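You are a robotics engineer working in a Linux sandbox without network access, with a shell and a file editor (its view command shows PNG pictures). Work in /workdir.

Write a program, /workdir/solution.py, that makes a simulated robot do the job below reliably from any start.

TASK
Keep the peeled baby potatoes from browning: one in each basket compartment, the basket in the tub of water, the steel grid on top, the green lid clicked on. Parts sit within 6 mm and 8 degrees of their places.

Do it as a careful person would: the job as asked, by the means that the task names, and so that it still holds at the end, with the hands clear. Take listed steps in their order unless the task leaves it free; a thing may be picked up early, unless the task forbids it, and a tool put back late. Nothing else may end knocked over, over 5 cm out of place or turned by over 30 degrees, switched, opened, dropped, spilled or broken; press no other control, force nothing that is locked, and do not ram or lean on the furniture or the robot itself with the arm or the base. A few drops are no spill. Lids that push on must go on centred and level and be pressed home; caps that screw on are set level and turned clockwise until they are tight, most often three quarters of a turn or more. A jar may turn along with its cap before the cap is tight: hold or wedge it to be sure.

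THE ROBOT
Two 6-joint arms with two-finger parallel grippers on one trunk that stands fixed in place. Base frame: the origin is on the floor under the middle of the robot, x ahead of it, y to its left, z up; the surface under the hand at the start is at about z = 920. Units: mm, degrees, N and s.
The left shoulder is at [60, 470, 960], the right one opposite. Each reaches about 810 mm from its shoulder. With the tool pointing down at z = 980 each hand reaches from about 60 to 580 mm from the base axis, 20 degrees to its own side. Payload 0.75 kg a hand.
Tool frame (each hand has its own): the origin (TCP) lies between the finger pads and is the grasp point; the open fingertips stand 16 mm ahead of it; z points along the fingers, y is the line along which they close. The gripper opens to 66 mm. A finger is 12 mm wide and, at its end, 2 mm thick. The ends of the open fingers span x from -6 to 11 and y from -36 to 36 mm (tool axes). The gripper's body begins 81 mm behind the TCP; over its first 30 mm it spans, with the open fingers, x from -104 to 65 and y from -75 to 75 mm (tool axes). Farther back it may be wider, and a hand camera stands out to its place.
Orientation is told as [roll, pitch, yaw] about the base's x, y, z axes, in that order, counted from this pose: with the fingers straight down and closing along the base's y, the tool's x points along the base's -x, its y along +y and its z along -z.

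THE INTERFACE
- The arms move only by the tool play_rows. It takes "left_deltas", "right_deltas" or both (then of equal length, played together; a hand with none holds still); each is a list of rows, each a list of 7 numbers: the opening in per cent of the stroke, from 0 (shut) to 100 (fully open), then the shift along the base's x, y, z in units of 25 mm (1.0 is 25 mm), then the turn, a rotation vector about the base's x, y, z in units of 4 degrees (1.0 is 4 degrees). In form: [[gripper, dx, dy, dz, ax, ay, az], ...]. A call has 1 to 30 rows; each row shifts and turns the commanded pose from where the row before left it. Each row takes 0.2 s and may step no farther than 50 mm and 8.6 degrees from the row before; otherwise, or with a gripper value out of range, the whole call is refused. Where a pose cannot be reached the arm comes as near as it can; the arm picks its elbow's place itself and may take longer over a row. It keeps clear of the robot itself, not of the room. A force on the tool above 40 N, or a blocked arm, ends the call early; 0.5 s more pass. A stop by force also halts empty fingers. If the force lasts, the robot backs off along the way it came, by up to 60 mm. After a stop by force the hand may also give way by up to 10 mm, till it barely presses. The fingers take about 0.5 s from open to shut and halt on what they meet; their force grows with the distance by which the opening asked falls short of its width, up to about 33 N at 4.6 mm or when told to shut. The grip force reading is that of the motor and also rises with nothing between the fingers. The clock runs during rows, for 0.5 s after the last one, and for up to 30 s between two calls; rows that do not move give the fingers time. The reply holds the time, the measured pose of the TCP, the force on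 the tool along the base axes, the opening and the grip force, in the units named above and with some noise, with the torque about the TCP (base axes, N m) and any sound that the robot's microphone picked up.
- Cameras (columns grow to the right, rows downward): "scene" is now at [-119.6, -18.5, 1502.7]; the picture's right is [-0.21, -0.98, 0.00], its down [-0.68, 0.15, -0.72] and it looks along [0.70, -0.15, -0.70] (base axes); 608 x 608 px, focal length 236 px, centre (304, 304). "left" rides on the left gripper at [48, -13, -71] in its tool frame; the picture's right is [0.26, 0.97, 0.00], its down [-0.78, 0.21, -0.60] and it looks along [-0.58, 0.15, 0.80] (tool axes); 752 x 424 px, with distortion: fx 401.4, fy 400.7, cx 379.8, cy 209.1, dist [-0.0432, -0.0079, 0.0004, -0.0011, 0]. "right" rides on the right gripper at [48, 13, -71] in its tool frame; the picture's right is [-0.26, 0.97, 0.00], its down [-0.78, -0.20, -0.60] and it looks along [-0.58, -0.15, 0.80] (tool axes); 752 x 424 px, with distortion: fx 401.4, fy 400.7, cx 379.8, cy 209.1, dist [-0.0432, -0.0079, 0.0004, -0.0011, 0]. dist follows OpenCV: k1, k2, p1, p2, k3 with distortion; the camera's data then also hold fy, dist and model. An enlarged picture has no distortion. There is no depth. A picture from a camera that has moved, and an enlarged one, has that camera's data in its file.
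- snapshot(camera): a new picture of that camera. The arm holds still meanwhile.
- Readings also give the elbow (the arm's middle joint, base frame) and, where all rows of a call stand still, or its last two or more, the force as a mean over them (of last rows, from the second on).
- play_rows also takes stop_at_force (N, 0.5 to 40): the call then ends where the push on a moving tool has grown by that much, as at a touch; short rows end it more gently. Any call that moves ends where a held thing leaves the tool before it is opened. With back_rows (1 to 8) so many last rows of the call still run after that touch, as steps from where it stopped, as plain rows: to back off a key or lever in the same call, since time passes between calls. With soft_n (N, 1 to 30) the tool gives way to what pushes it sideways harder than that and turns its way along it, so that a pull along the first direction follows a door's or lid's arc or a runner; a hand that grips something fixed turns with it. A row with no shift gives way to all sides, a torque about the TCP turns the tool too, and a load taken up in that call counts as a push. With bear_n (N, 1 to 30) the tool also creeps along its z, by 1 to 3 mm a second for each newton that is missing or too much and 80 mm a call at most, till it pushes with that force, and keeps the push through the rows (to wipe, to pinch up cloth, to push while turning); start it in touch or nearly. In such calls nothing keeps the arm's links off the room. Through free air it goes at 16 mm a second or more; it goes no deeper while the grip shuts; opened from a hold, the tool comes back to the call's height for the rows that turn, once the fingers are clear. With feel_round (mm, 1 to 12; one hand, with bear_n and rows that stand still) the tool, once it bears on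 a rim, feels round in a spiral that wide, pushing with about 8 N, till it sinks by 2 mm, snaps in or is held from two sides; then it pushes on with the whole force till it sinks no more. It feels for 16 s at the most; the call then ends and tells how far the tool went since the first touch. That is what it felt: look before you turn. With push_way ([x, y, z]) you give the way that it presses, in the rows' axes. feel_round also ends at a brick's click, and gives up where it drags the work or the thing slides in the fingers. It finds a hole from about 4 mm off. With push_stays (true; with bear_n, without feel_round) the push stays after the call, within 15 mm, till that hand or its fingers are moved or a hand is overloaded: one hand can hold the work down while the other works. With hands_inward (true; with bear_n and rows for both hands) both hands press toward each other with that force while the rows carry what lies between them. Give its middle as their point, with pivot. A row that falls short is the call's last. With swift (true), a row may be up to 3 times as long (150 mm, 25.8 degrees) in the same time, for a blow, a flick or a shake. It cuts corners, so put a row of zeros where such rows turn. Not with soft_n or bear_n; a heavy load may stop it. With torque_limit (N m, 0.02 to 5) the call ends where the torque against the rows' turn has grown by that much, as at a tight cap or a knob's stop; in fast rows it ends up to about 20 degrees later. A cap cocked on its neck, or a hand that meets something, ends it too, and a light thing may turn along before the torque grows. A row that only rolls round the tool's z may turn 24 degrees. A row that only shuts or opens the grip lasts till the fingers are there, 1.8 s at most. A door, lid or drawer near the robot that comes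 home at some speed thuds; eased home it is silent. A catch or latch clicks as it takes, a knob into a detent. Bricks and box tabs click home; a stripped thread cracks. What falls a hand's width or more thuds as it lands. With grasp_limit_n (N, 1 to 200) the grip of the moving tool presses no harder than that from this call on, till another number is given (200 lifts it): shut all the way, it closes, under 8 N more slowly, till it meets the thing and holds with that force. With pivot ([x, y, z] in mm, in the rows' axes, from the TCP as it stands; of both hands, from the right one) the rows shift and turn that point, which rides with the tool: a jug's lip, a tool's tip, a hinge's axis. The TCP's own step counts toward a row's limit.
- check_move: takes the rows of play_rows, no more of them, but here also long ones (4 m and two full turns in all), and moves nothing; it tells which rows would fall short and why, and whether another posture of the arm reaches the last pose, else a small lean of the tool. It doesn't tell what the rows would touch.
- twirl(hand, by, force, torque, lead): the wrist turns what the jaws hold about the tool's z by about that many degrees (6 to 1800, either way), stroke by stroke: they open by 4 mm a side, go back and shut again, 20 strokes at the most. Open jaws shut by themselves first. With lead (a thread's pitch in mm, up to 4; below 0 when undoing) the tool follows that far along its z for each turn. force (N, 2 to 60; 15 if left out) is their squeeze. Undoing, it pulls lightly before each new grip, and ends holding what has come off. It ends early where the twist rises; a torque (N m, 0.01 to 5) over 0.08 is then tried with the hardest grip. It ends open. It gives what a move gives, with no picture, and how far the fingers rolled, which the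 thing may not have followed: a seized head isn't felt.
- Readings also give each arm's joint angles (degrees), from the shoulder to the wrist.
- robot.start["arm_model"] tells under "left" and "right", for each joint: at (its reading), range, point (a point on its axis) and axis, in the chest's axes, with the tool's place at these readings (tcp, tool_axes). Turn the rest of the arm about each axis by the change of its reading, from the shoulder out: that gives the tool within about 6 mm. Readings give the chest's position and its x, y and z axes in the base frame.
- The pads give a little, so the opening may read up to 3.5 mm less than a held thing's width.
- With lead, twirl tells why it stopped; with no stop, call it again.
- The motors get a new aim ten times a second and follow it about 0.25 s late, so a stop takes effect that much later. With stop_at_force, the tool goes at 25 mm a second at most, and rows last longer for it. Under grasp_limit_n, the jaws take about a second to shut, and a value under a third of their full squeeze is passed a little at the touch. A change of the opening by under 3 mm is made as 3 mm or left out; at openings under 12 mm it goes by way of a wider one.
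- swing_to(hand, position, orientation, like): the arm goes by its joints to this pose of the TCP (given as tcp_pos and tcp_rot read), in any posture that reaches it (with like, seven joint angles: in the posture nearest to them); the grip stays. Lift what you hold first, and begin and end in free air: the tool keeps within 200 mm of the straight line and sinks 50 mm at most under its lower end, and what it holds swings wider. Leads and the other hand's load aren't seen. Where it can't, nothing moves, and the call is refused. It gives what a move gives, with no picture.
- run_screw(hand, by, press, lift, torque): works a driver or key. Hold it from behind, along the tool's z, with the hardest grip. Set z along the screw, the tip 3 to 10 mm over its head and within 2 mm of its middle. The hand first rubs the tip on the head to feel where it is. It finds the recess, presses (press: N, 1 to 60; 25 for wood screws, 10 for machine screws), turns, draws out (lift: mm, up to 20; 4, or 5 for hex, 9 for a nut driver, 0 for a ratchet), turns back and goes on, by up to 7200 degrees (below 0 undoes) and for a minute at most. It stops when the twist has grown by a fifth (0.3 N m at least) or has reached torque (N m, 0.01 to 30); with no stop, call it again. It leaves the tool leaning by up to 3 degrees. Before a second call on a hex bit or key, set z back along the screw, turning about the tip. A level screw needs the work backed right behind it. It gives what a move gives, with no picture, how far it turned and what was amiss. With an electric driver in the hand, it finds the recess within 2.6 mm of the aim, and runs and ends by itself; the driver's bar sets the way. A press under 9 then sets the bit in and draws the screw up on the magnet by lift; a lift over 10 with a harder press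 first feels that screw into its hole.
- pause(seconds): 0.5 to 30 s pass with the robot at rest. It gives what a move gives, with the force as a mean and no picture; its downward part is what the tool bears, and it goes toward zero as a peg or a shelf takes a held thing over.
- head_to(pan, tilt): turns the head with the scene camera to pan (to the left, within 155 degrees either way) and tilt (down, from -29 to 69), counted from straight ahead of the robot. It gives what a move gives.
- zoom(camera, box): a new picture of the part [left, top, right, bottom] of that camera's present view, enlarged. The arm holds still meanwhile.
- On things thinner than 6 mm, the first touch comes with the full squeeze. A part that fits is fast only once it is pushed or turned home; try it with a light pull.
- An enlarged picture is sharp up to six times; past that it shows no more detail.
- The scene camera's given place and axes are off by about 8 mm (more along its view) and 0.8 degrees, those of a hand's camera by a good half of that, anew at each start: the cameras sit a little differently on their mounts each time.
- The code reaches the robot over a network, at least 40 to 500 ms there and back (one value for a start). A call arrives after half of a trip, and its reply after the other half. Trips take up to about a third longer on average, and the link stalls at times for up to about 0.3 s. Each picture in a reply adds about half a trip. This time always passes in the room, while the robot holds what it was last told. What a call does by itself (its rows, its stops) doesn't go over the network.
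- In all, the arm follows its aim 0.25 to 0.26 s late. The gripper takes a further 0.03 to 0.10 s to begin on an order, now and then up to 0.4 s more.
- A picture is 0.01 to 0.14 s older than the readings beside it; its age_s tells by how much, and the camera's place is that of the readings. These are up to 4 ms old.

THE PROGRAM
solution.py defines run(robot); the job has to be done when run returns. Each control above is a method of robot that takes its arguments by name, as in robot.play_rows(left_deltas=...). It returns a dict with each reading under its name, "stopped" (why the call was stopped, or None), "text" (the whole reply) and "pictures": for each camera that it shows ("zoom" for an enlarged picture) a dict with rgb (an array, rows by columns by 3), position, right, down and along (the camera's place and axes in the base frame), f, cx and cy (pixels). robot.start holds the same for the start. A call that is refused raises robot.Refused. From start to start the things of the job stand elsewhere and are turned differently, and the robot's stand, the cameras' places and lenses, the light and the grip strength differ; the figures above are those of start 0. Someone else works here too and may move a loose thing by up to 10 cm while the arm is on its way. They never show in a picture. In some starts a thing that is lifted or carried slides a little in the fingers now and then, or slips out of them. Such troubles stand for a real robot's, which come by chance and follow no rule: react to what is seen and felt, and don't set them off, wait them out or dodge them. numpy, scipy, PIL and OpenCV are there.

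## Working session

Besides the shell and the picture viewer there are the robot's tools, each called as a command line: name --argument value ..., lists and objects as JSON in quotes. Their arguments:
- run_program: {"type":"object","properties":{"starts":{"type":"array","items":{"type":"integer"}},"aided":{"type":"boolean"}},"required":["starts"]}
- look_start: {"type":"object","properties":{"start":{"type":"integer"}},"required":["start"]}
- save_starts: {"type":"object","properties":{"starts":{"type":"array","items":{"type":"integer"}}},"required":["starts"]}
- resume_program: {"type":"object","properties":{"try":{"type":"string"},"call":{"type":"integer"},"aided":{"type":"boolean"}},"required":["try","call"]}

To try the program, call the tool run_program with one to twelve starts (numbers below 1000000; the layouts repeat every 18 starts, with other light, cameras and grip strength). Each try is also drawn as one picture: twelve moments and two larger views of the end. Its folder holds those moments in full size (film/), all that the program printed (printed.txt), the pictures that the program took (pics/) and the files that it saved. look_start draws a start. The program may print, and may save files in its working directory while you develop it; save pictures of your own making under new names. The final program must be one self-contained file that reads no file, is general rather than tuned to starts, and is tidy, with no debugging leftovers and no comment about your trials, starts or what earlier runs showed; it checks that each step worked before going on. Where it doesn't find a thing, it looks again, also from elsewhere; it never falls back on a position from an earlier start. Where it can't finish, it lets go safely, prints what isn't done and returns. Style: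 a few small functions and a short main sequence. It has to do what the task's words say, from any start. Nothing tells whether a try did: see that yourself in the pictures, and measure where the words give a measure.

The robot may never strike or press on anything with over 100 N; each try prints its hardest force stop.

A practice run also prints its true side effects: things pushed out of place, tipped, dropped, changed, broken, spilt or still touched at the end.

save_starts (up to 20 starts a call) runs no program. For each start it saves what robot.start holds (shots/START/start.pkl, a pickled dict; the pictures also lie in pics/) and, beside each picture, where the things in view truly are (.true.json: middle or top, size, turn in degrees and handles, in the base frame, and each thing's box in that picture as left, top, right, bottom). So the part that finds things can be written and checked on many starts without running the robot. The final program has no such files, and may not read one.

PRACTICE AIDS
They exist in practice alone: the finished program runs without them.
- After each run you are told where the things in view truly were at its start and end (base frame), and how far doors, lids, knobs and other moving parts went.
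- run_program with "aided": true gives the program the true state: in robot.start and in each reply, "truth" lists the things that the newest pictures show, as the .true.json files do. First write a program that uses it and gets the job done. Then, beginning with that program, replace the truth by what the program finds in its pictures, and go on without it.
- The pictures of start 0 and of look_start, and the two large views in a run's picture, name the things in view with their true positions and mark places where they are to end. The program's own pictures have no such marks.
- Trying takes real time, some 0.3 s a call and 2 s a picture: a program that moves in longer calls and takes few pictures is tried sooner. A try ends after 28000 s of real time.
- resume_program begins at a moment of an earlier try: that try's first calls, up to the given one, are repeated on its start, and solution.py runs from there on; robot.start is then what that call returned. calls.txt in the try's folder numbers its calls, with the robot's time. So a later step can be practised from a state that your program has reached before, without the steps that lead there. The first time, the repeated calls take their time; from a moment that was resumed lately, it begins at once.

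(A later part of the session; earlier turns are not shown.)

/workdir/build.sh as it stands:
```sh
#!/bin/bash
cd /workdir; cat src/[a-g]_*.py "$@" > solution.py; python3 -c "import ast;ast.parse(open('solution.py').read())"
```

```bash
cd /workdir; cat src/e_plan.py src/g_main.py src/z_debug.py
```

```text
# ---------------------------------------------------------------- choosing grips and ways

HOVER = 65.0
Plan = namedtuple("Plan", "cost arm grip opening end")
NO_PLAN = Plan(np.inf, None, None, None, None)


def backed(pose, distance):
    return shifted(pose, -distance * pose[..., :3, 2])


def rank(arm, poses, costs, opening, tubes, count=1):
    """Numbers and costs of the best runs of poses (run, step, 4, 4): in reach, clear of things and not near either limit."""
    q = arm.joints_for(poses)
    margin = joint_margin(q).min(1)
    costs = costs + np.maximum(12 - margin, 0) ** 2 / 40 + np.maximum(50 - q[..., 2].min(1), 0) ** 2 / 200
    waiting = np.flatnonzero((margin > 0) & (abs(np.diff(q, axis=1)).max((1, 2)) < 60))
    waiting, kept = waiting[np.argsort(costs[waiting])], waiting[:0]
    while len(waiting) and (len(kept) < count or costs[waiting[0]] < costs[kept[-1]]):
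        runs, waiting = np.split(waiting, [100])
        room = clearance(apply(poses[runs], hand_points(opening)), tubes, poses[runs][..., 0, 3] + 85).min(1)
        costs[runs] += np.maximum(8 - room, 0) ** 2 / 10
        kept = np.r_[kept, runs[room > 0]]
        kept = kept[np.argsort(costs[kept])[:count]]
    return kept, costs[kept]


def best_plan(arm, grips, poses, costs, opening, tubes):
    kept, costs = rank(arm, poses, costs, opening, tubes)
    return Plan(costs[0], arm, grips[kept[0]], opening, None) if len(kept) else NO_PLAN


def cheapest(plans):
    return min(plans, key=lambda plan: plan.cost, default=NO_PLAN)


def approach(poses):
    return np.stack([backed(poses, distance) for distance in (HOVER, 35, 15, 0)], 1)


def carry_way(cell, thing, start, end):
    """Poses that take a thing from start to end, level and just high enough to pass what lies between."""
    radius, below = (SHAPES[thing].tubes[0][1], 0) if isinstance(thing, str) else (26, 18)
    way = gap(end, frame(start[:3, 3], about(2, heading(start[:, 0]))))
    share = np.linspace(0, 1, 2 + int(norm(way[:2]) / 25))
    places = start[:3, 3] + share[:, None] * way[:3]
    needed = np.full(len(share), min(start[2, 3], end[2, 3]) + 25)
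    needed[[0, -1]] = start[2, 3] + 25, end[2, 3] + 25
    for x, y, _, outer, top in obstacles(cell, thing):
        needed = np.maximum(needed, (top + below + 14) * (norm(places[:, :2] - [x, y]) < outer + radius + 20))
    places[:, 2] = (needed - 2 * abs(share - share[:, None]) * norm(way[:2])).max(1)
    return frame(places, about(2, heading(start[:, 0]) + share * way[5]))


def part_grips(name):
    """Tool poses, in the part's frame, that take it by its post, hub or knob, with their costs."""
    bearing, lean = combinations(range(0, 360, 10), range(-55, 56, 5)).T
    axes = tool_axes(bearing, lean)
    return [(backed(frame(SHAPES[name].grip_height * UP, axes), 6), SHAPES[name].grip_width + 30, (lean / 30) ** 2)]


def potato_grips():
    """Tool poses, in the potato's frame, that take it across its waist: deep and wide open, or less so where room is short."""
    askew, flip, lean, sideways = combinations(range(-50, 51, 10), (0, 180), range(-50, 51, 5), range(-24, 25, 6)).T
    grips = frame(axes=tool_axes(askew + flip, lean, 0, sideways))
    costs = (askew / 18) ** 2 + (lean / 30) ** 2 + (sideways / 9) ** 2
    return [(backed(grips, depth), opening, costs + more) for depth, opening, more in ((8, 62, 0), (8, 52, 1), (12, 52, 3))]


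def ways_to_take(cell, arm, thing, start, count):
    """For each kind of grip on a thing at start: the best few grips, their opening and their costs."""
    for grips, opening, costs in part_grips(thing) if isinstance(thing, str) else potato_grips():
        kept, costs = rank(arm, approach(start @ grips), costs, opening, obstacles(cell, thing), count)
        if len(kept):
            yield grips[kept], opening, costs


def plan_move(cell, arm, thing, start, places):
    """For each place, the best grip on a thing at start, and the best turn on its way there."""
    plans = [[] for _ in places]
    for grips, opening, costs in ways_to_take(cell, arm, thing, start, 200):
        for k, turn in combinations(range(len(places)), range(-60, 61, 15)).astype(int):
            end = frame(places[k], about(2, heading(start[:, 0]) + turn))
            way = np.concatenate([[start], carry_way(cell, thing, start, end), [shifted(end, 3 * UP)]])
            plan = best_plan(arm, grips, way @ grips[:, None], costs + (turn / 50) ** 2, opening - 12, obstacles(cell, thing))
            plans[k].append(plan._replace(opening=opening, end=end))
    return [cheapest(group) for group in plans]


def plan_drop(cell, arm, held, free):
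    """The tool pose, in the basket's frame, that brings a held potato lowest into a free compartment."""
    basket = cell.parts["basket"]
    k, radius, bearing, lean, sideways = combinations(free, (38, 41, 44), range(0, 360, 15), range(-40, 41, 8), (-10, 0, 10)).T
    axes = tool_axes(bearing, lean, 0, sideways)
    grips = frame(about(2, 45 + 90 * k)[..., 0] * radius[:, None] - axes @ held[:3, 3], axes)
    slope = np.degrees(np.arccos((axes @ held[:3, 2])[:, 2].clip(-1, 1)))
    kept = (joint_margin(arm.joints_for(basket @ shifted(grips, 90 * UP))) > 0) & (slope < 40)
    grips, quarter, costs = grips[kept], about(2, 90 * k[kept]), ((slope / 25) ** 2 + (sideways / 20) ** 2)[kept]
    fingers = np.concatenate(hand_pieces(2 * POTATO[1] + 7)[:2])
    points = apply(grips, np.r_[fingers, apply(held, circle(1, 0, 12) * POTATO)]) @ quarter
    x, y, z = np.moveaxis(points, -1, 0)

    def lowest(margin):
        r = np.hypot(x, y)
        wall = (r < 73 + margin) & ((np.minimum(x, y) < 1.5 + margin) | (r > 69 - margin))
        return (np.where(r < 7 + margin, 86, np.where(wall, BASKET_RIM, BASKET_FLOOR)) + 2 - z).max(-1, initial=25)

    height = lowest(2)
    grips = shifted(grips, height[:, None] * UP)
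    way = basket @ np.stack([shifted(grips, (90 - height[:, None]) * UP), grips], 1)
    low = height < 48
    return best_plan(arm, grips[low], way[low], (costs + height / 5 + lowest(4) / 15)[low], 45, obstacles(cell, "basket"))


def resting_places(cell, thing):
    """Free, even places on the table or the board, the best for both arms first."""
    radius = SHAPES[thing].tubes[0][1] if isinstance(thing, str) else 40
    tub = cell.place_of("tub")
    places = tub + combinations(range(-85, 70, 5), range(60, 300, 10), (0,))
    view = cell.zoom(places.mean(0), 230)

    def pale(radii, height):
        points = places[:, None] + np.concatenate([circle(r, height, 24) for r in radii])
        return sample(view.blurred("steel", 2), view.project(points)) > 42

    on_board, on_table = pale((10, 23), BOARD).all(1), ~pale((0, radius / 2, radius + 5), 0).any(1)
    places = (places + BOARD * on_board[:, None] * UP)[on_table | on_board]
    for x, y, _, outer, top in obstacles(cell, thing):
        places = places[(norm(places[:, :2] - [x, y]) > outer + radius + 10) | (places[:, 2] > top + 2)]
    stretch = np.maximum(*(norm(places - shoulder) for shoulder in SHOULDER.values()))
    chosen = []
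    for place in places[np.argsort(stretch)]:
        if len(chosen) < 3 and all(norm(place - other) > 25 for other in chosen):
            chosen.append(place)
    return [place + (0 if isinstance(thing, str) else POTATO[2]) * UP for place in chosen]


def plan_step(cell, thing, start, finish):
    """The plan finish(arm, start) of either arm if it is good, else a move to where either arm can go on from."""
    arms = cell.arms.values()
    options = [cheapest(finish(arm, start) for arm in arms)]
    if options[0].cost > 9:
        places = resting_places(cell, thing)
        for first in map(cheapest, zip(*(plan_move(cell, arm, thing, start, places) for arm in arms))):
            if first.cost < np.inf:
                second = cheapest(finish(arm, first.end) for arm in arms)
                options.append(first._replace(cost=max(first.cost, second.cost) + 4))
    return cheapest(options)


def plan_fetch(cell, potato, free):
    def finish(arm, start):
        plan = cheapest(Plan(costs[0], arm, grips[0], opening, None)
                        for grips, opening, costs in ways_to_take(cell, arm, potato, start, 1))
        return plan._replace(cost=plan.cost + plan_drop(cell, arm, inverse(plan.grip), free).cost - 12) if plan.arm else plan

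    return plan_step(cell, potato, potato.pose, finish)


def plan_press(cell, arm):
    """The tool pose, in the lid's frame, that sets the shut fingertips on its knob."""
    bearing, lean = combinations(range(0, 360, 10), range(-55, 56, 5)).T
    grips = backed(frame(SHAPES["lid"].height * UP, tool_axes(bearing, lean)), 16)
    return best_plan(arm, grips, approach(cell.parts["lid"] @ grips), (lean / 15) ** 2, 0, obstacles(cell, "lid"))


# ---------------------------------------------------------------- the job

def get_ready(cell):
    survey(cell)
    for arm in cell.arms.values():
        calibrate(cell, arm)
    return True


def persist(cell, step, rounds):
    """Repeats a step, each time from a fresh look with the hands clear, until it sees its work done."""
    for _ in range(rounds):
        try:
            park(cell)
            if step(cell):
                return True
        except (Trouble, cell.robot.Refused) as trouble:
            print(f"Starting the step anew: {trouble}.")
            for arm in cell.arms.values():
                let_go(cell, arm)
    return False


STEPS = [("finding the parts", get_ready, 3), ("a potato in each compartment", fill_basket, 18),
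         ("the basket in the tub", sink_basket, 10), ("the grid on top", lay_grid, 9), ("the lid clicked on", close_lid, 10)]


def run(robot):
    cell = Cell(robot)
    for done, (_, step, rounds) in enumerate(STEPS):
        if not persist(cell, step, rounds):
            print("Not done:", "; ".join(name for name, _, _ in STEPS[done:]))
            with suppress(Trouble):
                park(cell)
            return
    print("Done: the potatoes are under water, under the grid and the lid.")


import pickle, time as _time, traceback
np.set_printoptions(precision=1, suppress=True, linewidth=200)
LOG = open("log.txt", "w")
STATE = dict(call=0, truth={}, clock=0)
def log(*a):
    print(f"[{STATE['call']} {STATE['clock']:.0f}s]", *a, file=LOG, flush=True)
class Spy:
    def __init__(s, r): s.r = r; s.start = r.start; s.Refused = r.Refused
    def __getattr__(s, n):
        def f(**k):
            rep = getattr(s.r, n)(**k); STATE['call'] += 1; STATE['clock'] = rep.get('clock', STATE['clock'])
            if rep.get('truth'): STATE['truth'] = rep['truth']
            if 'left_wrist_force' in rep:
                STATE['force'] = {s: np.array(rep[s + '_wrist_force']) for s in SHOULDER}; STATE['torque'] = {s: np.array(rep[s + '_ft_torque']) for s in SHOULDER}
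            if n == 'play_rows' and any(w in rep['text'] for w in ('short', 'reach', 'near')): log('ODD', rep['text'][:300])
            if rep.get('stopped'): log('STOPPED', rep['stopped'])
            for line in rep['text'].splitlines():
                if any(w in line.lower() for w in ('sound', 'click', 'thud', 'heard')): log('TEXT', line)
            return rep
        return f
def pp(T):
    return f"{T[:3,3]} tilt {tilt(T):.1f} yaw {heading(T[:,0]):.0f}"
def tp(T):
    z = T[:3, 2]; return f"{T[:3,3]} lean {np.degrees(np.arccos(-z[2])):.0f} to {heading(z):.0f} x {heading(T[:,0]):.0f}"
def wrap(name, after, owner=None):
    f = getattr(owner, name) if owner else globals()[name]
    def g(*a, **k):
        t0 = _time.time(); c0 = STATE['call']
        try: r = f(*a, **k)
        except Trouble as e: log(name, 'TROUBLE', e); raise
        s = after(r, *a, **k)
        if s is not None: log(name, s, f"({STATE['call']-c0} calls {_time.time()-t0:.1f}s)")
        return r
    if owner: setattr(owner, name, g)
    else: globals()[name] = g
def truth(word):
    return [(*map(int, t['centre']), t.get('tilt')) for t in STATE['truth'] if word in t['name'].split()[-1] and 'centre' in t]
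def pl(p): return f"cost {p.cost:.1f} {p.arm.side} {tp(p.grip)} open {p.opening} end {None if p.end is None else pp(p.end)}" if p.arm else 'none'
wrap('sight', lambda r, v, n, g, *a: f"{n} " + (f"match {r.match:.2f} {pp(r.pose)} off {gap(r.pose,g)} sd {np.sqrt(np.diag(scatter(n,r)))[:5]} truth {truth(n)}" if r else 'none'))
wrap('survey', lambda r, c: str({n: pp(p) for n, p in c.parts.items()}) + ' SCENE ' + str(c.scene_error.round(6).tolist()))
wrap('fit_errors', lambda r, c, arm, s: f"{r}/{len(s)}")
wrap('calibrate', lambda r, c, arm: arm.errors)
wrap('settle', lambda r, arm, goal, *a: f"{arm.side} miss {gap(goal,arm.pose)} lead {arm.aim-arm.q}", Arm)
wrap('glide', lambda r, arm, goal, *a: f"{arm.side} {tp(goal)} miss {gap(goal,arm.pose)} w {arm.width}", Arm)
wrap('grip', lambda r, arm, *a, **k: f"{arm.side} width {arm.width}", Arm)
wrap('swing', lambda r, c, arm, goal, *a: f"{arm.side} {tp(goal)} q {arm.q.round()} miss {gap(goal,arm.pose)}")
wrap('loose_potatoes', lambda r, *a: [f"{p.pose[:3,3]} {heading(p.pose[:,0]):.0f} {p.match:.2f}" for p in r])
wrap('free_compartments', lambda r, *a: r)
wrap('crossing', lambda r, p, q: f"{r} from {p} near {q[1].pose[:3,3]} turn {heading(q[0].pose[:,0]):.0f} {heading(q[1].pose[:,0]):.0f} match {q[1].match:.2f} truth {[t for t in truth('potato') if norm(r-t[:3])<30]}")
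wrap('reset_aim', lambda r, arm: arm.side, Arm)
wrap('grasp', lambda r, plan, *a: f"{pl(plan)} held {plan.arm.held[:3,3]}")
wrap('plan_drop', lambda r, c, arm, *a: pl(r) if arm.load is not None else None)
wrap('plan_step', lambda r, *a: pl(r))
wrap('plan_press', lambda r, *a: pl(r))
wrap('resting_places', lambda r, *a: r)
wrap('line_up', lambda r, c, arm, g: f"miss {gap(g, arm.pose @ arm.held)}")
wrap('hub_is_on', lambda r, *a: r)
wrap('find_post', lambda r, c: f"{r and r.match} {pp(c.parts['basket'])} tub {c.place_of('tub')} truth {truth('basket')} {truth('tub')}")
wrap('look_again', lambda r, c, n: f"{n} moved {r:.1f} {pp(c.parts[n])}")
wrap('let_go', lambda r, c, arm: arm.side)
wrap('press', lambda r, arm, f: f"{f} N {tp(arm.pose)} lead {arm.aim-arm.q} force {STATE['force'][arm.side]}", Arm)
SERVO = []
_play = Arm.play
def play(self, *a, **k):
    _play(self, *a, **k)
    SERVO.append((self.side, self.aim, self.q, STATE['force'][self.side], STATE['torque'][self.side]))
Arm.play = play
_park = park
def park(cell, but=None):
    _park(cell, but)
    if but is None and len(cell.parts) == 4:
        state = dict(scene=cell.scene_error, parts=cell.parts, potatoes=[tuple(p) for p in cell.potatoes], arms={s: (a.errors, a.aim, a.opening) for s, a in cell.arms.items()})
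        with open('states.pkl', 'ab') as f: pickle.dump((STATE['call'], state), f)
_run = run
_print = print
def print(*a, **k):
    _print(*a, **k)
    if 'file' not in k: log('PRINT', *a)
def run(robot):
    try: _run(Spy(robot))
    except Exception:
        log(traceback.format_exc()); print(traceback.format_exc()[-600:])
    import resource; log('RSS MB', resource.getrusage(resource.RUSAGE_SELF).ru_maxrss // 1000, 'cpu', _time.process_time())
    pickle.dump(SERVO, open('servo.pkl', 'wb'))
```

```bash
cd /workdir; cat src/f_job.py
```

```text
# ---------------------------------------------------------------- taking, carrying and letting go

def hover_over(cell, plan, pose, opening):
    """Brings the planned hand in front of a thing, with the other hand out of the way."""
    if plan.cost == np.inf:
        raise Trouble("neither hand can get at it")
    park(cell, but=plan.arm)
    plan.arm.opening = opening
    swing(cell, plan.arm, backed(pose @ plan.grip, HOVER))
    plan.arm.settle(backed(pose @ plan.grip, HOVER), 3)


def grasp(plan, thing, pose, width, force):
    """Goes in, shuts the fingers and makes sure that they hold something of about this width."""
    arm = plan.arm
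    arm.opening = plan.opening
    arm.glide(pose @ plan.grip)
    arm.settle(pose @ plan.grip, 1.2)
    arm.grip(0, grasp_limit_n=force)
    if not 0.7 * width < arm.width < 1.25 * width + 2:
        raise Trouble(f"the {arm.side} hand closed to {arm.width:.0f} mm, not on {width:.0f} mm")
    arm.load, arm.held, arm.taken_from = thing, inverse(arm.pose) @ pose, pose


def carry(cell, arm, end):
    """Takes the load to just above its end pose; gives the pose there."""
    way = carry_way(cell, arm.load, arm.pose @ arm.held, end)
    for pose in way:
        arm.glide(pose @ inverse(arm.held), 30)
    return way[-1]


def lower(arm, end):
    goal = end @ inverse(arm.held)
    arm.glide(goal, 9)
    arm.settle(goal, 1.5)


def release(cell, arm):
    if isinstance(arm.load, str):
        cell.parts[arm.load] = arm.pose @ arm.held
    arm.load = None
    arm.grip(arm.width + 14)
    arm.glide(backed(arm.pose, HOVER), 15)


def let_go(cell, arm):
    """After a failed step: puts back whatever the hand still holds, and draws the hand back."""
    mishaps = Trouble, cell.robot.Refused
    if arm.load is not None:
        with suppress(*mishaps):
            arm.grip(0)
            if arm.width > 8:
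                carry(cell, arm, arm.taken_from)
        with suppress(*mishaps):
            if arm.width > 8:
                lower(arm, upright(arm.pose @ arm.held, arm.taken_from[2, 3]))
    if arm.load is not None or arm.pose[2, 3] < TABLE + 170:
        with suppress(*mishaps):
            release(cell, arm)


# ---------------------------------------------------------------- potatoes

def free_compartments(cell):
    """The compartments of the basket in which no potato shows."""
    look_again(cell, "basket")
    basket = cell.parts["basket"]
    view = cell.zoom(basket[:3, 3] + 30 * UP, 110)
    spots = combinations(range(6, 62, 2), range(6, 62, 2), (32,))
    spots = spots[norm(spots[:, :2]) < 64]
    pixels = view.project(np.stack([apply(basket @ frame(axes=about(2, 90 * k)), spots) for k in range(4)]))
    shares = ((sample(view.blurred("pale", 1), pixels) > 125) & (sample(view.blurred("green", 1), pixels) < 18)).mean(1)
    return [k for k in range(4) if shares[k] < 0.07]


def loose_potatoes(cell, views, height):
    """The potatoes outside the basket that these views show."""
    places = places_round(np.array([cell.place_of("tub")[0] + 35, -60, height]), (205, 570))
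    for name in ("basket", "tub"):
        places = places[norm((places - cell.place_of(name))[:, :2]) > 88]
    found = []
    for potato in sorted((p for view in views for p in find_potatoes(view, places, 0.82)), key=lambda p: -p.match):
        if all(norm(potato.pose[:3, 3] - other.pose[:3, 3]) > 28 for other in found):
            found.append(potato)
    return found


def choose_potato(cell, free):
    """The potato to fetch next and the plan for it; the hands' cameras search where the scene camera shows none."""
    lying = TABLE + POTATO[2]
    for views, height in chain([(scene_tiles(cell), lying + BOARD / 2)], (([view], lying) for view in hand_views(cell))):
        cell.potatoes, best = loose_potatoes(cell, views, height), (NO_PLAN, None)
        for potato in sorted(cell.potatoes, key=lambda p: norm(p.pose[:3, 3] - cell.place_of("basket"))):
            misses = sum(norm(potato.pose[:3, 3] - other) < 25 for other in cell.missed)
            plan = plan_fetch(cell, potato, free) if misses < 4 else NO_PLAN
            doubt = 5 * misses + 200 * max(0.93 - potato.match, 0)
            best = min(best, (plan._replace(cost=plan.cost + doubt), potato), key=lambda pair: pair[0].cost)
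            if best[0].cost < 5:
                break
        if best[1]:
            return best
    raise Trouble("no loose potato is to be seen within reach")


def take_potato(cell, plan, potato):
    place = potato.pose[:3, 3]
    cell.missed.append(place)
    hover_over(cell, plan, potato.pose, plan.opening)
    near = find_potatoes(cell.snapshot(plan.arm), places_round(place, 9), 0.55)
    if not near or norm(near[0].pose[:3, 3] - place) > 13:
        raise Trouble("the potato is not where it was")
    grasp(plan, potato, frame(crossing(place, [potato, near[0]]), potato.pose[:3, :3]), 2 * POTATO[1], 15)
    cell.missed.pop()
    cell.potatoes = [other for other in cell.potatoes if other is not potato]


def drop_in_basket(cell, arm, free):
    """Carries the held potato low into a free compartment and lets it go there."""
    arm.glide(shifted(arm.pose, 40 * UP), 20)
    for _ in range(4):
        plan = plan_drop(cell, arm, arm.held, free)
        if plan.cost == np.inf:
            raise Trouble("no compartment is in reach")
        above = shifted(plan.grip, (90 - (plan.grip @ arm.held)[2, 3]) * UP)
        swing(cell, arm, cell.parts["basket"] @ above)
        arm.settle(cell.parts["basket"] @ above, 3)
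        if look_again(cell, "basket") < 8:
            break
    basket = cell.parts["basket"]
    arm.settle(basket @ above, 1.5)
    arm.glide(basket @ plan.grip, 9)
    arm.settle(basket @ plan.grip, 1.5)
    arm.load = None
    arm.grip(arm.width + 9)
    arm.glide(basket @ above, 12)


def fill_basket(cell):
    """True if the basket is full; else brings one more potato nearer."""
    free = free_compartments(cell)
    if not free:
        cell.potatoes = []
        return True
    plan, potato = choose_potato(cell, free)
    take_potato(cell, plan, potato)
    if plan.end is None:
        drop_in_basket(cell, plan.arm, free)
    else:
        carry(cell, plan.arm, plan.end)
        lower(plan.arm, plan.end)
        release(cell, plan.arm)


# ---------------------------------------------------------------- basket, grid and lid

def take_part(cell, plan, name):
    arm, shape, pose = plan.arm, SHAPES[name], cell.parts[name]
    hover_over(cell, plan, pose, FULL_OPENING)
    seen = sight(cell.snapshot(arm), name, pose, [5, 5, 5, 2, 2, 2], 12)
    handle = shape.grip_height * UP
    if not seen or norm(apply(seen.pose, handle) - apply(pose, handle)) > 10:
        raise Trouble(f"the {name} is not where it was")
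    grasp(plan, name, shifted(pose, apply(seen.pose, handle) - apply(pose, handle)), shape.grip_width, 200)
    arm.held = shifted(arm.held, apply(arm.held, handle) * [0, -1, 0])


def line_up(cell, arm, goal):
    """Moves the hand until the scene camera sees the held part at the goal."""
    for _ in range(5):
        arm.settle(goal @ inverse(arm.held), 0.8)
        guess = arm.pose @ arm.held
        seen = sight(cell.zoom(guess[:3, 3] + 20 * UP, 115), arm.load, guess, [4, 4, 4, 5, 5, 5], 15, (-10, 0))
        if not seen:
            raise Trouble(f"the {arm.load} is not seen in the hand")
        arm.held = inverse(arm.pose) @ seen.pose
        if size(gap(seen.pose, guess)) < 1.5:
            return


def deliver(cell, name, seat):
    """Puts a part on its seat in the tub or, where no hand reaches both, down on the way there."""
    plan = plan_step(cell, name, cell.parts[name], lambda arm, start: plan_move(cell, arm, name, start, [seat])[0])
    arm, seated = plan.arm, plan.arm and norm(plan.end[:3, 3] - seat) < 1
    take_part(cell, plan, name)
    above = carry(cell, arm, plan.end)
    if seated and look_again(cell, "tub") > 3:
        raise Trouble("the tub has been moved")
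    line_up(cell, arm, above)
    if seated:
        mouth = upright(plan.end, TABLE + SHAPES["tub"].height + 3) @ inverse(arm.held)
        arm.glide(mouth, 9)
        arm.settle(mouth, 0.7)
    lower(arm, plan.end)
    release(cell, arm)


def seat_in_tub(cell, name):
    look_again(cell, "tub")
    return upright(cell.parts["tub"], TABLE + SEATS[name])[:3, 3]


def find_post(cell):
    """Finds the sunken basket by the tip of its post, which refraction does not displace; None if it is not there."""
    seat = seat_in_tub(cell, "basket")
    view = cell.zoom(seat + 60 * UP, 110)
    facing = frame(seat, about(2, heading(seat - view.pose[:3, 3])))
    seen = max((refine(view, "post", shifted(facing, shift), [5, 5, 0.3, 0.2, 0.2], 4)
                for shift in combinations((-4, 0, 4), (-4, 0, 4), (0,))), key=lambda sighting: sighting.match)
    if seen.match > SHAPES["post"].least_match and norm(seen.pose[:3, 3] - seat) < 7:
        cell.parts["basket"] = seen.pose
        return seen


def sink_basket(cell):
    """True if the basket stands in the tub; else moves it nearer."""
    if find_post(cell):
        return True
    if fill_basket(cell):
        deliver(cell, "basket", seat_in_tub(cell, "basket"))


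def hub_is_on(post):
    """Whether steel covers the post below its green tip."""
    spots = apply(post.pose, combinations((-6,), (-3, 0, 3), (70, 82))).reshape(3, 2, 3)
    shaft, tip = sample(post.view.blurred("green", 1), post.view.project(spots)).mean(0)
    return shaft < 0.45 * tip


def lay_grid(cell):
    """True if the grid lies on the basket; else moves it nearer."""
    post = find_post(cell)
    if post and hub_is_on(post):
        cell.parts["grid"] = shifted(post.pose, BASKET_RIM * UP)
        return True
    look_again(cell, "grid")
    deliver(cell, "grid", cell.place_of("basket") + BASKET_RIM * UP)


def clicked(cell):
    return any(word in arm.heard for arm in cell.arms.values() for word in ("snap", "click"))


def press_lid(cell):
    """Presses the knob firmly with the shut fingertips, then harder until the lid has clicked."""
    plan = cheapest(plan_press(cell, arm) for arm in cell.arms.values())
    hover_over(cell, plan, cell.parts["lid"], 0)
    arm, touch = plan.arm, cell.parts["lid"] @ plan.grip
    arm.glide(shifted(touch, 8 * UP))
    arm.settle(shifted(touch, 8 * UP))
    arm.glide(touch, 4)
    for force in range(5, 34, 4):
        if force < 18 or not clicked(cell):
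            arm.press(force)
            cell.pressed = force > 16
    arm.press(0)
    arm.glide(backed(arm.pose, HOVER), 15)


def close_lid(cell):
    """True if the lid has been pressed home and has clicked; else moves it nearer or presses it."""
    look_again(cell, "lid")
    offset = cell.place_of("lid") - upright(cell.parts["tub"], TABLE + SEATS["lid"])[:3, 3]
    if norm(offset) < 6 and tilt(cell.parts["lid"]) < 1.3:
        if cell.pressed and clicked(cell):
            return True
        press_lid(cell)
        return False
    cell.pressed = False
    for arm in cell.arms.values():
        arm.heard = ""
    if offset[2] < -40:
        look_again(cell, "tub")
    deliver(cell, "lid", upright(cell.parts["tub"], TABLE + SEATS["lid"])[:3, 3])
```

```bash
cd /workdir; ./build.sh src/z_debug.py
```

```text
(no output)
```

run_program --starts '[73,76,89,74,77,78,84,86,72,80,83,87]' --aided true

```text
start 73: the program ran to its end; ended at 892 s after 530 calls; force stops 0; side effects: none; picture: runs/011_start73/film.png
truly, at the start (base frame, mm): soaking basket middle [455.0, 115.0, 963.0], turned -90.0 degrees; baby potato middle [296.0, 148.0, 945.0], turned -96.0 degrees; baby potato middle [278.0, -283.0, 936.0], turned -90.0 degrees; baby potato middle [326.0, -13.0, 945.0], turned -175.0 degrees; steel sinker grid middle [478.0, -50.0, 934.0], turned -95.0 degrees; soaking tub lid middle [407.0, -460.0, 938.0], turned -106.0 degrees; glass soaking tub middle [395.0, -240.0, 970.0], turned -90.0 degrees; cloth drawer middle [459.0, -500.0, 781.0], slid to 0.0 (shut 0.0, open 350.0)
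truly, at the end (base frame, mm): soaking basket middle [393.0, -239.0, 969.0], turned -119.0 degrees; baby potato middle [403.0, -282.0, 946.0], turned -55.0 degrees; steel sinker grid middle [393.0, -240.0, 990.0], turned -95.0 degrees; soaking tub lid middle [391.0, -238.0, 1031.0], turned -107.0 degrees; glass soaking tub middle [391.0, -238.0, 970.0], turned -89.0 degrees; cloth drawer middle [459.0, -500.0, 781.0], slid to 0.0 (shut 0.0, open 350.0)
truly, parts that move: cloth drawer slides from 0 (shut) to 350 (open) mm: 0 at the start, 0 to 0 on the way, 0 at the end
Starting the step anew: no compartment is in reach.
Done: the potatoes are under water, under the grid and the lid.

start 76: the program ran to its end; ended at 907 s after 538 calls; force stops 0; side effects: none; picture: runs/011_start76/film.png
truly, at the start (base frame, mm): soaking basket middle [557.0, 339.0, 963.0], turned -101.0 degrees; baby potato middle [368.0, 331.0, 939.0], turned -90.0 degrees; baby potato middle [413.0, 250.0, 945.0], turned 8.0 degrees; baby potato middle [416.0, 174.0, 945.0], turned -179.0 degrees; baby potato middle [541.0, -183.0, 936.0], turned -39.0 degrees; steel sinker grid middle [563.0, 140.0, 934.0], turned -83.0 degrees; soaking tub lid middle [512.0, -369.0, 938.0], turned 19.0 degrees; glass soaking tub middle [495.0, -40.0, 970.0], turned -90.0 degrees; narrow prep board middle [414.0, 212.0, 924.0], turned -89.0 degrees
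truly, at the end (base frame, mm): steel sinker grid middle [489.0, -52.0, 990.0], turned -98.0 degrees; soaking tub lid middle [487.0, -50.0, 1032.0], turned 19.0 degrees; narrow prep board middle [414.0, 211.0, 924.0], turned -89.0 degrees
truly, parts that move: cloth drawer slides from 0 (shut) to 350 (open) mm: 0 at the start, 0 to 0 on the way, 0 at the end
Starting the step anew: the grid is not where it was.
Done: the potatoes are under water, under the grid and the lid.

start 89: the program ran to its end; ended at 820 s after 505 calls; force stops 0; side effects: none; picture: runs/011_start89/film.png
truly, at the start (base frame, mm): soaking basket middle [471.0, 319.0, 963.0], turned -90.0 degrees; baby potato middle [314.0, 331.0, 945.0], turned -1.0 degrees; baby potato middle [320.0, 257.0, 945.0], turned 12.0 degrees; baby potato middle [282.0, 151.0, 938.0], turned -35.0 degrees; steel sinker grid middle [477.0, 154.0, 934.0], turned -87.0 degrees; soaking tub lid middle [421.0, -284.0, 938.0], turned -58.0 degrees; glass soaking tub middle [395.0, -40.0, 970.0], turned -90.0 degrees; narrow prep board middle [324.0, 219.0, 924.0], turned -85.0 degrees; measuring jug middle [630.0, 100.0, 992.0], turned -90.0 degrees; sponge middle [620.0, 320.0, 936.0]
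truly, at the end (base frame, mm): soaking basket middle [431.0, 271.0, 965.0], turned -85.0 degrees; baby potato middle [402.0, 294.0, 941.0], turned -38.0 degrees; baby potato middle [407.0, 242.0, 943.0], turned 53.0 degrees; baby potato middle [463.0, 239.0, 943.0], turned -40.0 degrees; baby potato middle [458.0, 305.0, 942.0], turned 25.0 degrees; steel sinker grid middle [478.0, 154.0, 934.0], turned -87.0 degrees; soaking tub lid middle [421.0, -284.0, 938.0], turned -58.0 degrees; narrow prep board middle [323.0, 219.0, 924.0], turned -85.0 degrees; sponge middle [620.0, 320.0, 936.0]; peeled potato middle [690.0, -581.0, 982.0], turned -71.0 degrees
truly, parts that move: cloth drawer slides from 0 (shut) to 350 (open) mm: 0 at the start, 0 to 0 on the way, 0 at the end
Starting the step anew: the left arm stopped: stopped in row 4 (left hand): the held thing left the tool; the commanded pose is now the measured one.
Starting the step anew: no loose potato is to be seen within reach.
Starting the step anew: the left hand closed to 0 mm, not on 14 mm.
Starting the step anew: the left hand closed to 0 mm, not on 14 mm.
Starting the step anew: the left hand closed to 0 mm, not on 14 mm.
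Starting the step anew: the left hand closed to 0 mm, not on 14 mm.
Starting the step anew: the left hand closed to 0 mm, not on 14 mm.
Starting the step anew: the left hand closed to 0 mm, not on 14 mm.
Starting the step anew: the left hand closed to 0 mm, not on 14 mm.
Starting the step anew: the left hand closed to 0 mm, not on 14 mm.
Not done: the basket in the tub; the grid on top; the lid clicked on

start 74: the program ran to its end; ended at 669 s after 481 calls; force stops 0; side effects: none; picture: runs/011_start74/film.png
truly, at the start (base frame, mm): soaking basket middle [496.0, 252.0, 963.0], turned 94.0 degrees; baby potato middle [372.0, 292.0, 945.0], turned -6.0 degrees; baby potato middle [321.0, 228.0, 936.0], turned 50.0 degrees; baby potato middle [372.0, 142.0, 945.0], turned 180.0 degrees; baby potato middle [347.0, 45.0, 945.0], turned 113.0 degrees; steel sinker grid middle [490.0, 87.0, 934.0], turned -87.0 degrees; soaking tub lid middle [465.0, -354.0, 938.0], turned 35.0 degrees; narrow prep board middle [372.0, 180.0, 924.0], turned -90.0 degrees; glass soaking tub middle [445.0, -90.0, 970.0], turned -90.0 degrees
truly, at the end (base frame, mm): steel sinker grid middle [443.0, -91.0, 990.0], turned -67.0 degrees; soaking tub lid middle [445.0, -90.0, 1031.0], turned 34.0 degrees; narrow prep board middle [372.0, 180.0, 924.0], turned -90.0 degrees
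truly, parts that move: cloth drawer slides from 0 (shut) to 350 (open) mm: 0 at the start, 0 to 0 on the way, 0 at the end
Done: the potatoes are under water, under the grid and the lid.

start 77: the program ran to its end; ended at 892 s after 687 calls; force stops 0; side effects: none; picture: runs/011_start77/film.png
truly, at the start (base frame, mm): soaking basket middle [507.0, 364.0, 963.0], turned -96.0 degrees; baby potato middle [362.0, 247.0, 945.0], turned 0.0 degrees; baby potato middle [349.0, 353.0, 945.0], turned -29.0 degrees; baby potato middle [332.0, 27.0, 936.0], turned -88.0 degrees; baby potato middle [358.0, 140.0, 945.0], turned -19.0 degrees; steel sinker grid middle [513.0, 181.0, 934.0], turned 91.0 degrees; soaking tub lid middle [431.0, -234.0, 938.0], turned 139.0 degrees; narrow prep board middle [361.0, 268.0, 924.0], turned -91.0 degrees; glass soaking tub middle [445.0, 10.0, 970.0], turned -90.0 degrees; measuring jug middle [680.0, 150.0, 992.0], turned -90.0 degrees
truly, at the end (base frame, mm): steel sinker grid middle [431.0, -4.0, 990.0], turned 91.0 degrees; soaking tub lid middle [433.0, -1.0, 1031.0], turned 137.0 degrees; narrow prep board middle [359.0, 268.0, 924.0], turned -91.0 degrees
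truly, parts that move: cloth drawer slides from 0 (shut) to 350 (open) mm: 0 at the start, 0 to 0 on the way, 0 at the end
Starting the step anew: the right arm stopped: stopped in row 4 (right hand): the held thing left the tool; the commanded pose is now the measured one.
Starting the step anew: the right arm stopped: stopped in row 4 (right hand): the held thing left the tool; the commanded pose is now the measured one.
Starting the step anew: neither hand can get at it.
Starting the step anew: neither hand can get at it.
Done: the potatoes are under water, under the grid and the lid.

start 78: the program ran to its end; ended at 586 s after 380 calls; force stops 0; side effects: none; picture: runs/011_start78/film.png
truly, at the start (base frame, mm): soaking basket middle [454.0, 96.0, 963.0], turned -89.0 degrees; baby potato middle [333.0, 134.0, 945.0], turned 14.0 degrees; baby potato middle [275.0, 61.0, 937.0], turned -109.0 degrees; baby potato middle [322.0, -8.0, 945.0], turned 180.0 degrees; baby potato middle [297.0, -101.0, 945.0], turned -43.0 degrees; steel sinker grid middle [483.0, -71.0, 934.0], turned -89.0 degrees; soaking tub lid middle [384.0, -469.0, 938.0], turned -79.0 degrees; glass soaking tub middle [395.0, -240.0, 970.0], turned -90.0 degrees; narrow prep board middle [322.0, 30.0, 924.0], turned -90.0 degrees; measuring jug middle [630.0, -100.0, 992.0], turned -90.0 degrees
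truly, at the end (base frame, mm): soaking basket middle [396.0, -240.0, 969.0], turned -118.0 degrees; baby potato middle [412.0, -283.0, 948.0], turned 96.0 degrees; baby potato middle [353.0, -254.0, 947.0], turned 7.0 degrees; steel sinker grid middle [397.0, -240.0, 990.0], turned -93.0 degrees; soaking tub lid middle [395.0, -240.0, 1031.0], turned -79.0 degrees; glass soaking tub middle [395.0, -240.0, 970.0], turned -90.0 degrees; cloth drawer middle [459.0, -500.0, 781.0], slid to 0.0 (shut 0.0, open 350.0)
truly, parts that move: cloth drawer slides from 0 (shut) to 350 (open) mm: 0 at the start, 0 to 0 on the way, 0 at the end
Done: the potatoes are under water, under the grid and the lid.

start 84: the program ran to its end; ended at 730 s after 479 calls; force stops 0; side effects: none; picture: runs/011_start84/film.png
truly, at the start (base frame, mm): soaking basket middle [562.0, 258.0, 963.0], turned -85.0 degrees; baby potato middle [377.0, 270.0, 939.0], turned -54.0 degrees; baby potato middle [369.0, 202.0, 936.0], turned 104.0 degrees; baby potato middle [426.0, 143.0, 945.0], turned 179.0 degrees; baby potato middle [437.0, 43.0, 945.0], turned 91.0 degrees; steel sinker grid middle [550.0, 85.0, 934.0], turned -88.0 degrees; soaking tub lid middle [531.0, -403.0, 938.0], turned -171.0 degrees; narrow prep board middle [426.0, 181.0, 924.0], turned -91.0 degrees; glass soaking tub middle [495.0, -90.0, 970.0], turned -90.0 degrees
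truly, at the end (base frame, mm): steel sinker grid middle [494.0, -91.0, 990.0], turned -89.0 degrees; soaking tub lid middle [495.0, -90.0, 1032.0], turned -171.0 degrees; narrow prep board middle [426.0, 181.0, 924.0], turned -91.0 degrees
truly, parts that move: cloth drawer slides from 0 (shut) to 350 (open) mm: 0 at the start, 0 to 0 on the way, 0 at the end
Done: the potatoes are under water, under the grid and the lid.

start 86: the program ran to its end; ended at 2501 s after 848 calls; force stops 0; side effects: soak basket on the floor; soak potato on the floor; picture: runs/011_start86/film.png
truly, at the start (base frame, mm): soaking basket middle [567.0, 322.0, 963.0], turned -89.0 degrees; baby potato middle [445.0, 364.0, 945.0], turned 82.0 degrees; baby potato middle [441.0, 249.0, 945.0], turned -176.0 degrees; baby potato middle [422.0, 192.0, 945.0], turned 180.0 degrees; baby potato middle [428.0, 84.0, 945.0], turned -72.0 degrees; steel sinker grid middle [585.0, 154.0, 934.0], turned -91.0 degrees; soaking tub lid middle [461.0, -268.0, 938.0], turned -135.0 degrees; narrow prep board middle [422.0, 230.0, 924.0], turned -90.0 degrees; glass soaking tub middle [495.0, -40.0, 970.0], turned -90.0 degrees
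truly, at the end (base frame, mm): soaking basket middle [739.0, 1050.0, 43.0], turned 132.0 degrees; baby potato middle [723.0, 959.0, 17.0], turned 156.0 degrees; baby potato middle [422.0, 192.0, 945.0], turned 180.0 degrees; baby potato middle [428.0, 84.0, 945.0], turned -72.0 degrees; steel sinker grid middle [585.0, 154.0, 934.0], turned -91.0 degrees; soaking tub lid middle [461.0, -268.0, 938.0], turned -135.0 degrees; narrow prep board middle [422.0, 230.0, 924.0], turned -90.0 degrees
truly, parts that move: cloth drawer slides from 0 (shut) to 350 (open) mm: 0 at the start, 0 to 0 on the way, 0 at the end
Starting the step anew: the basket is not to be seen.
Starting the step anew: the basket is not to be seen.
Starting the step anew: the basket is not to be seen.
Starting the step anew: the basket is not to be seen.
Starting the step anew: the basket is not to be seen.
Starting the step anew: the basket is not to be seen.
Starting the step anew: the basket is not to be seen.
Starting the step anew: the basket is not to be seen.
Starting the step anew: the basket is not to be seen.
Starting the step anew: the basket is not to be seen.
Starting the step anew: the basket is not to be seen.
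Starting the step anew: the basket is not to be seen.
Starting the step anew: the basket is not to be seen.
Starting the step anew: the basket is not to be seen.
Starting the step anew: the basket is not to be seen.
Starting the step anew: the basket is not to be seen.
Not done: a potato in each compartment; the basket in the tub; the grid on top; the lid clicked on

start 72: the program ran to its end; ended at 628 s after 431 calls; force stops 0; side effects: none; picture: runs/011_start72/film.png
truly, at the start (base frame, mm): soaking basket middle [471.0, 162.0, 963.0], turned -87.0 degrees; baby potato middle [316.0, 170.0, 945.0], turned -4.0 degrees; baby potato middle [337.0, 79.0, 945.0], turned -172.0 degrees; baby potato middle [321.0, 20.0, 945.0], turned -178.0 degrees; baby potato middle [277.0, -45.0, 940.0], turned -156.0 degrees; steel sinker grid middle [464.0, -13.0, 934.0], turned -99.0 degrees; soaking tub lid middle [442.0, -501.0, 938.0], turned 83.0 degrees; glass soaking tub middle [395.0, -190.0, 970.0], turned -90.0 degrees; narrow prep board middle [319.0, 58.0, 924.0], turned -88.0 degrees; measuring jug middle [630.0, -50.0, 992.0], turned -90.0 degrees
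truly, at the end (base frame, mm): soaking basket middle [394.0, -189.0, 969.0], turned -87.0 degrees; baby potato middle [423.0, -156.0, 947.0], turned -138.0 degrees; baby potato middle [370.0, -216.0, 947.0], turned -140.0 degrees; baby potato middle [364.0, -165.0, 947.0], turned -46.0 degrees; baby potato middle [433.0, -218.0, 947.0], turned 165.0 degrees; steel sinker grid middle [394.0, -189.0, 990.0], turned -99.0 degrees; soaking tub lid middle [395.0, -190.0, 1031.0], turned 83.0 degrees; glass soaking tub middle [395.0, -190.0, 970.0], turned -90.0 degrees; cloth drawer middle [459.0, -450.0, 781.0], slid to 0.0 (shut 0.0, open 350.0)
truly, parts that move: cloth drawer slides from 0 (shut) to 350 (open) mm: 0 at the start, 0 to 0 on the way, 0 at the end
Done: the potatoes are under water, under the grid and the lid.

start 80: the program ran to its end; ended at 659 s after 479 calls; force stops 0; side effects: none; picture: runs/011_start80/film.png
truly, at the start (base frame, mm): soaking basket middle [455.0, 315.0, 963.0], turned -90.0 degrees; baby potato middle [318.0, 340.0, 945.0], turned -4.0 degrees; baby potato middle [325.0, 281.0, 945.0], turned -13.0 degrees; baby potato middle [323.0, 190.0, 945.0], turned -178.0 degrees; baby potato middle [281.0, 122.0, 939.0], turned -105.0 degrees; steel sinker grid middle [480.0, 137.0, 934.0], turned -91.0 degrees; soaking tub lid middle [421.0, -309.0, 938.0], turned -105.0 degrees; narrow prep board middle [322.0, 228.0, 924.0], turned -88.0 degrees; glass soaking tub middle [395.0, -40.0, 970.0], turned -90.0 degrees; measuring jug middle [630.0, 100.0, 992.0], turned -90.0 degrees; sponge middle [620.0, 320.0, 936.0]; cloth drawer middle [459.0, -300.0, 781.0], slid to 0.0 (shut 0.0, open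 350.0); peeled potato middle [690.0, -581.0, 982.0], turned -71.0 degrees
truly, at the end (base frame, mm): steel sinker grid middle [396.0, -40.0, 990.0], turned -93.0 degrees; soaking tub lid middle [395.0, -40.0, 1031.0], turned -105.0 degrees; narrow prep board middle [322.0, 228.0, 924.0], turned -88.0 degrees; peeled potato middle [690.0, -581.0, 982.0], turned -71.0 degrees; sponge middle [620.0, 320.0, 936.0]
truly, parts that move: cloth drawer slides from 0 (shut) to 350 (open) mm: 0 at the start, 0 to 0 on the way, 0 at the end
Done: the potatoes are under water, under the grid and the lid.

start 83: the program ran to its end; ended at 782 s after 515 calls; force stops 0; side effects: none; picture: runs/011_start83/film.png
truly, at the start (base frame, mm): soaking basket middle [520.0, 127.0, 963.0], turned -92.0 degrees; baby potato middle [354.0, 164.0, 945.0], turned -156.0 degrees; baby potato middle [365.0, 77.0, 945.0], turned 42.0 degrees; baby potato middle [382.0, 2.0, 945.0], turned 78.0 degrees; baby potato middle [335.0, -85.0, 945.0], turned -28.0 degrees; steel sinker grid middle [505.0, -58.0, 934.0], turned -90.0 degrees; soaking tub lid middle [421.0, -482.0, 938.0], turned -3.0 degrees; glass soaking tub middle [445.0, -240.0, 970.0], turned -90.0 degrees; narrow prep board middle [358.0, 33.0, 924.0], turned -88.0 degrees; measuring jug middle [680.0, -100.0, 992.0], turned -90.0 degrees
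truly, at the end (base frame, mm): soaking basket middle [447.0, -240.0, 969.0], turned -93.0 degrees; baby potato middle [486.0, -216.0, 946.0], turned -147.0 degrees; baby potato middle [424.0, -214.0, 947.0], turned 128.0 degrees; baby potato middle [420.0, -269.0, 946.0], turned 46.0 degrees; baby potato middle [482.0, -270.0, 946.0], turned 154.0 degrees; steel sinker grid middle [448.0, -239.0, 990.0], turned -102.0 degrees; soaking tub lid middle [445.0, -240.0, 1032.0], turned 1.0 degrees; glass soaking tub middle [445.0, -240.0, 970.0], turned -90.0 degrees; cloth drawer middle [509.0, -500.0, 781.0], slid to 0.0 (shut 0.0, open 350.0)
truly, parts that move: cloth drawer slides from 0 (shut) to 350 (open) mm: 0 at the start, 0 to 0 on the way, 0 at the end
Starting the step anew: the right arm stopped: stopped in row 4 (right hand): the held thing left the tool; the commanded pose is now the measured one.
Done: the potatoes are under water, under the grid and the lid.

start 87: the program ran to its end; ended at 761 s after 418 calls; force stops 0; side effects: none; picture: runs/011_start87/film.png
truly, at the start (base frame, mm): soaking basket middle [455.0, 215.0, 963.0], turned -90.0 degrees; baby potato middle [343.0, 264.0, 945.0], turned 0.0 degrees; baby potato middle [321.0, 168.0, 945.0], turned 7.0 degrees; baby potato middle [277.0, 82.0, 940.0], turned -138.0 degrees; baby potato middle [345.0, -12.0, 945.0], turned -107.0 degrees; steel sinker grid middle [455.0, 42.0, 934.0], turned -90.0 degrees; soaking tub lid middle [395.0, -396.0, 938.0], turned 92.0 degrees; glass soaking tub middle [395.0, -140.0, 970.0], turned -90.0 degrees; narrow prep board middle [322.0, 130.0, 924.0], turned -90.0 degrees; measuring jug middle [630.0, 0.0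, 992.0], turned -90.0 degrees; sponge middle [620.0, 220.0, 936.0]
truly, at the end (base frame, mm): soaking basket middle [395.0, -141.0, 969.0], turned -89.0 degrees; baby potato middle [370.0, -170.0, 947.0], turned 52.0 degrees; baby potato middle [427.0, -111.0, 947.0], turned 47.0 degrees; baby potato middle [369.0, -103.0, 946.0], turned -44.0 degrees; baby potato middle [421.0, -176.0, 946.0], turned 113.0 degrees; steel sinker grid middle [395.0, -141.0, 990.0], turned -93.0 degrees; soaking tub lid middle [395.0, -140.0, 1031.0], turned 92.0 degrees; cloth drawer middle [459.0, -400.0, 781.0], slid to 0.0 (shut 0.0, open 350.0); glass soaking tub middle [395.0, -140.0, 970.0], turned -90.0 degrees
truly, parts that move: cloth drawer slides from 0 (shut) to 350 (open) mm: 0 at the start, 0 to 0 on the way, 0 at the end
Done: the potatoes are under water, under the grid and the lid.
```

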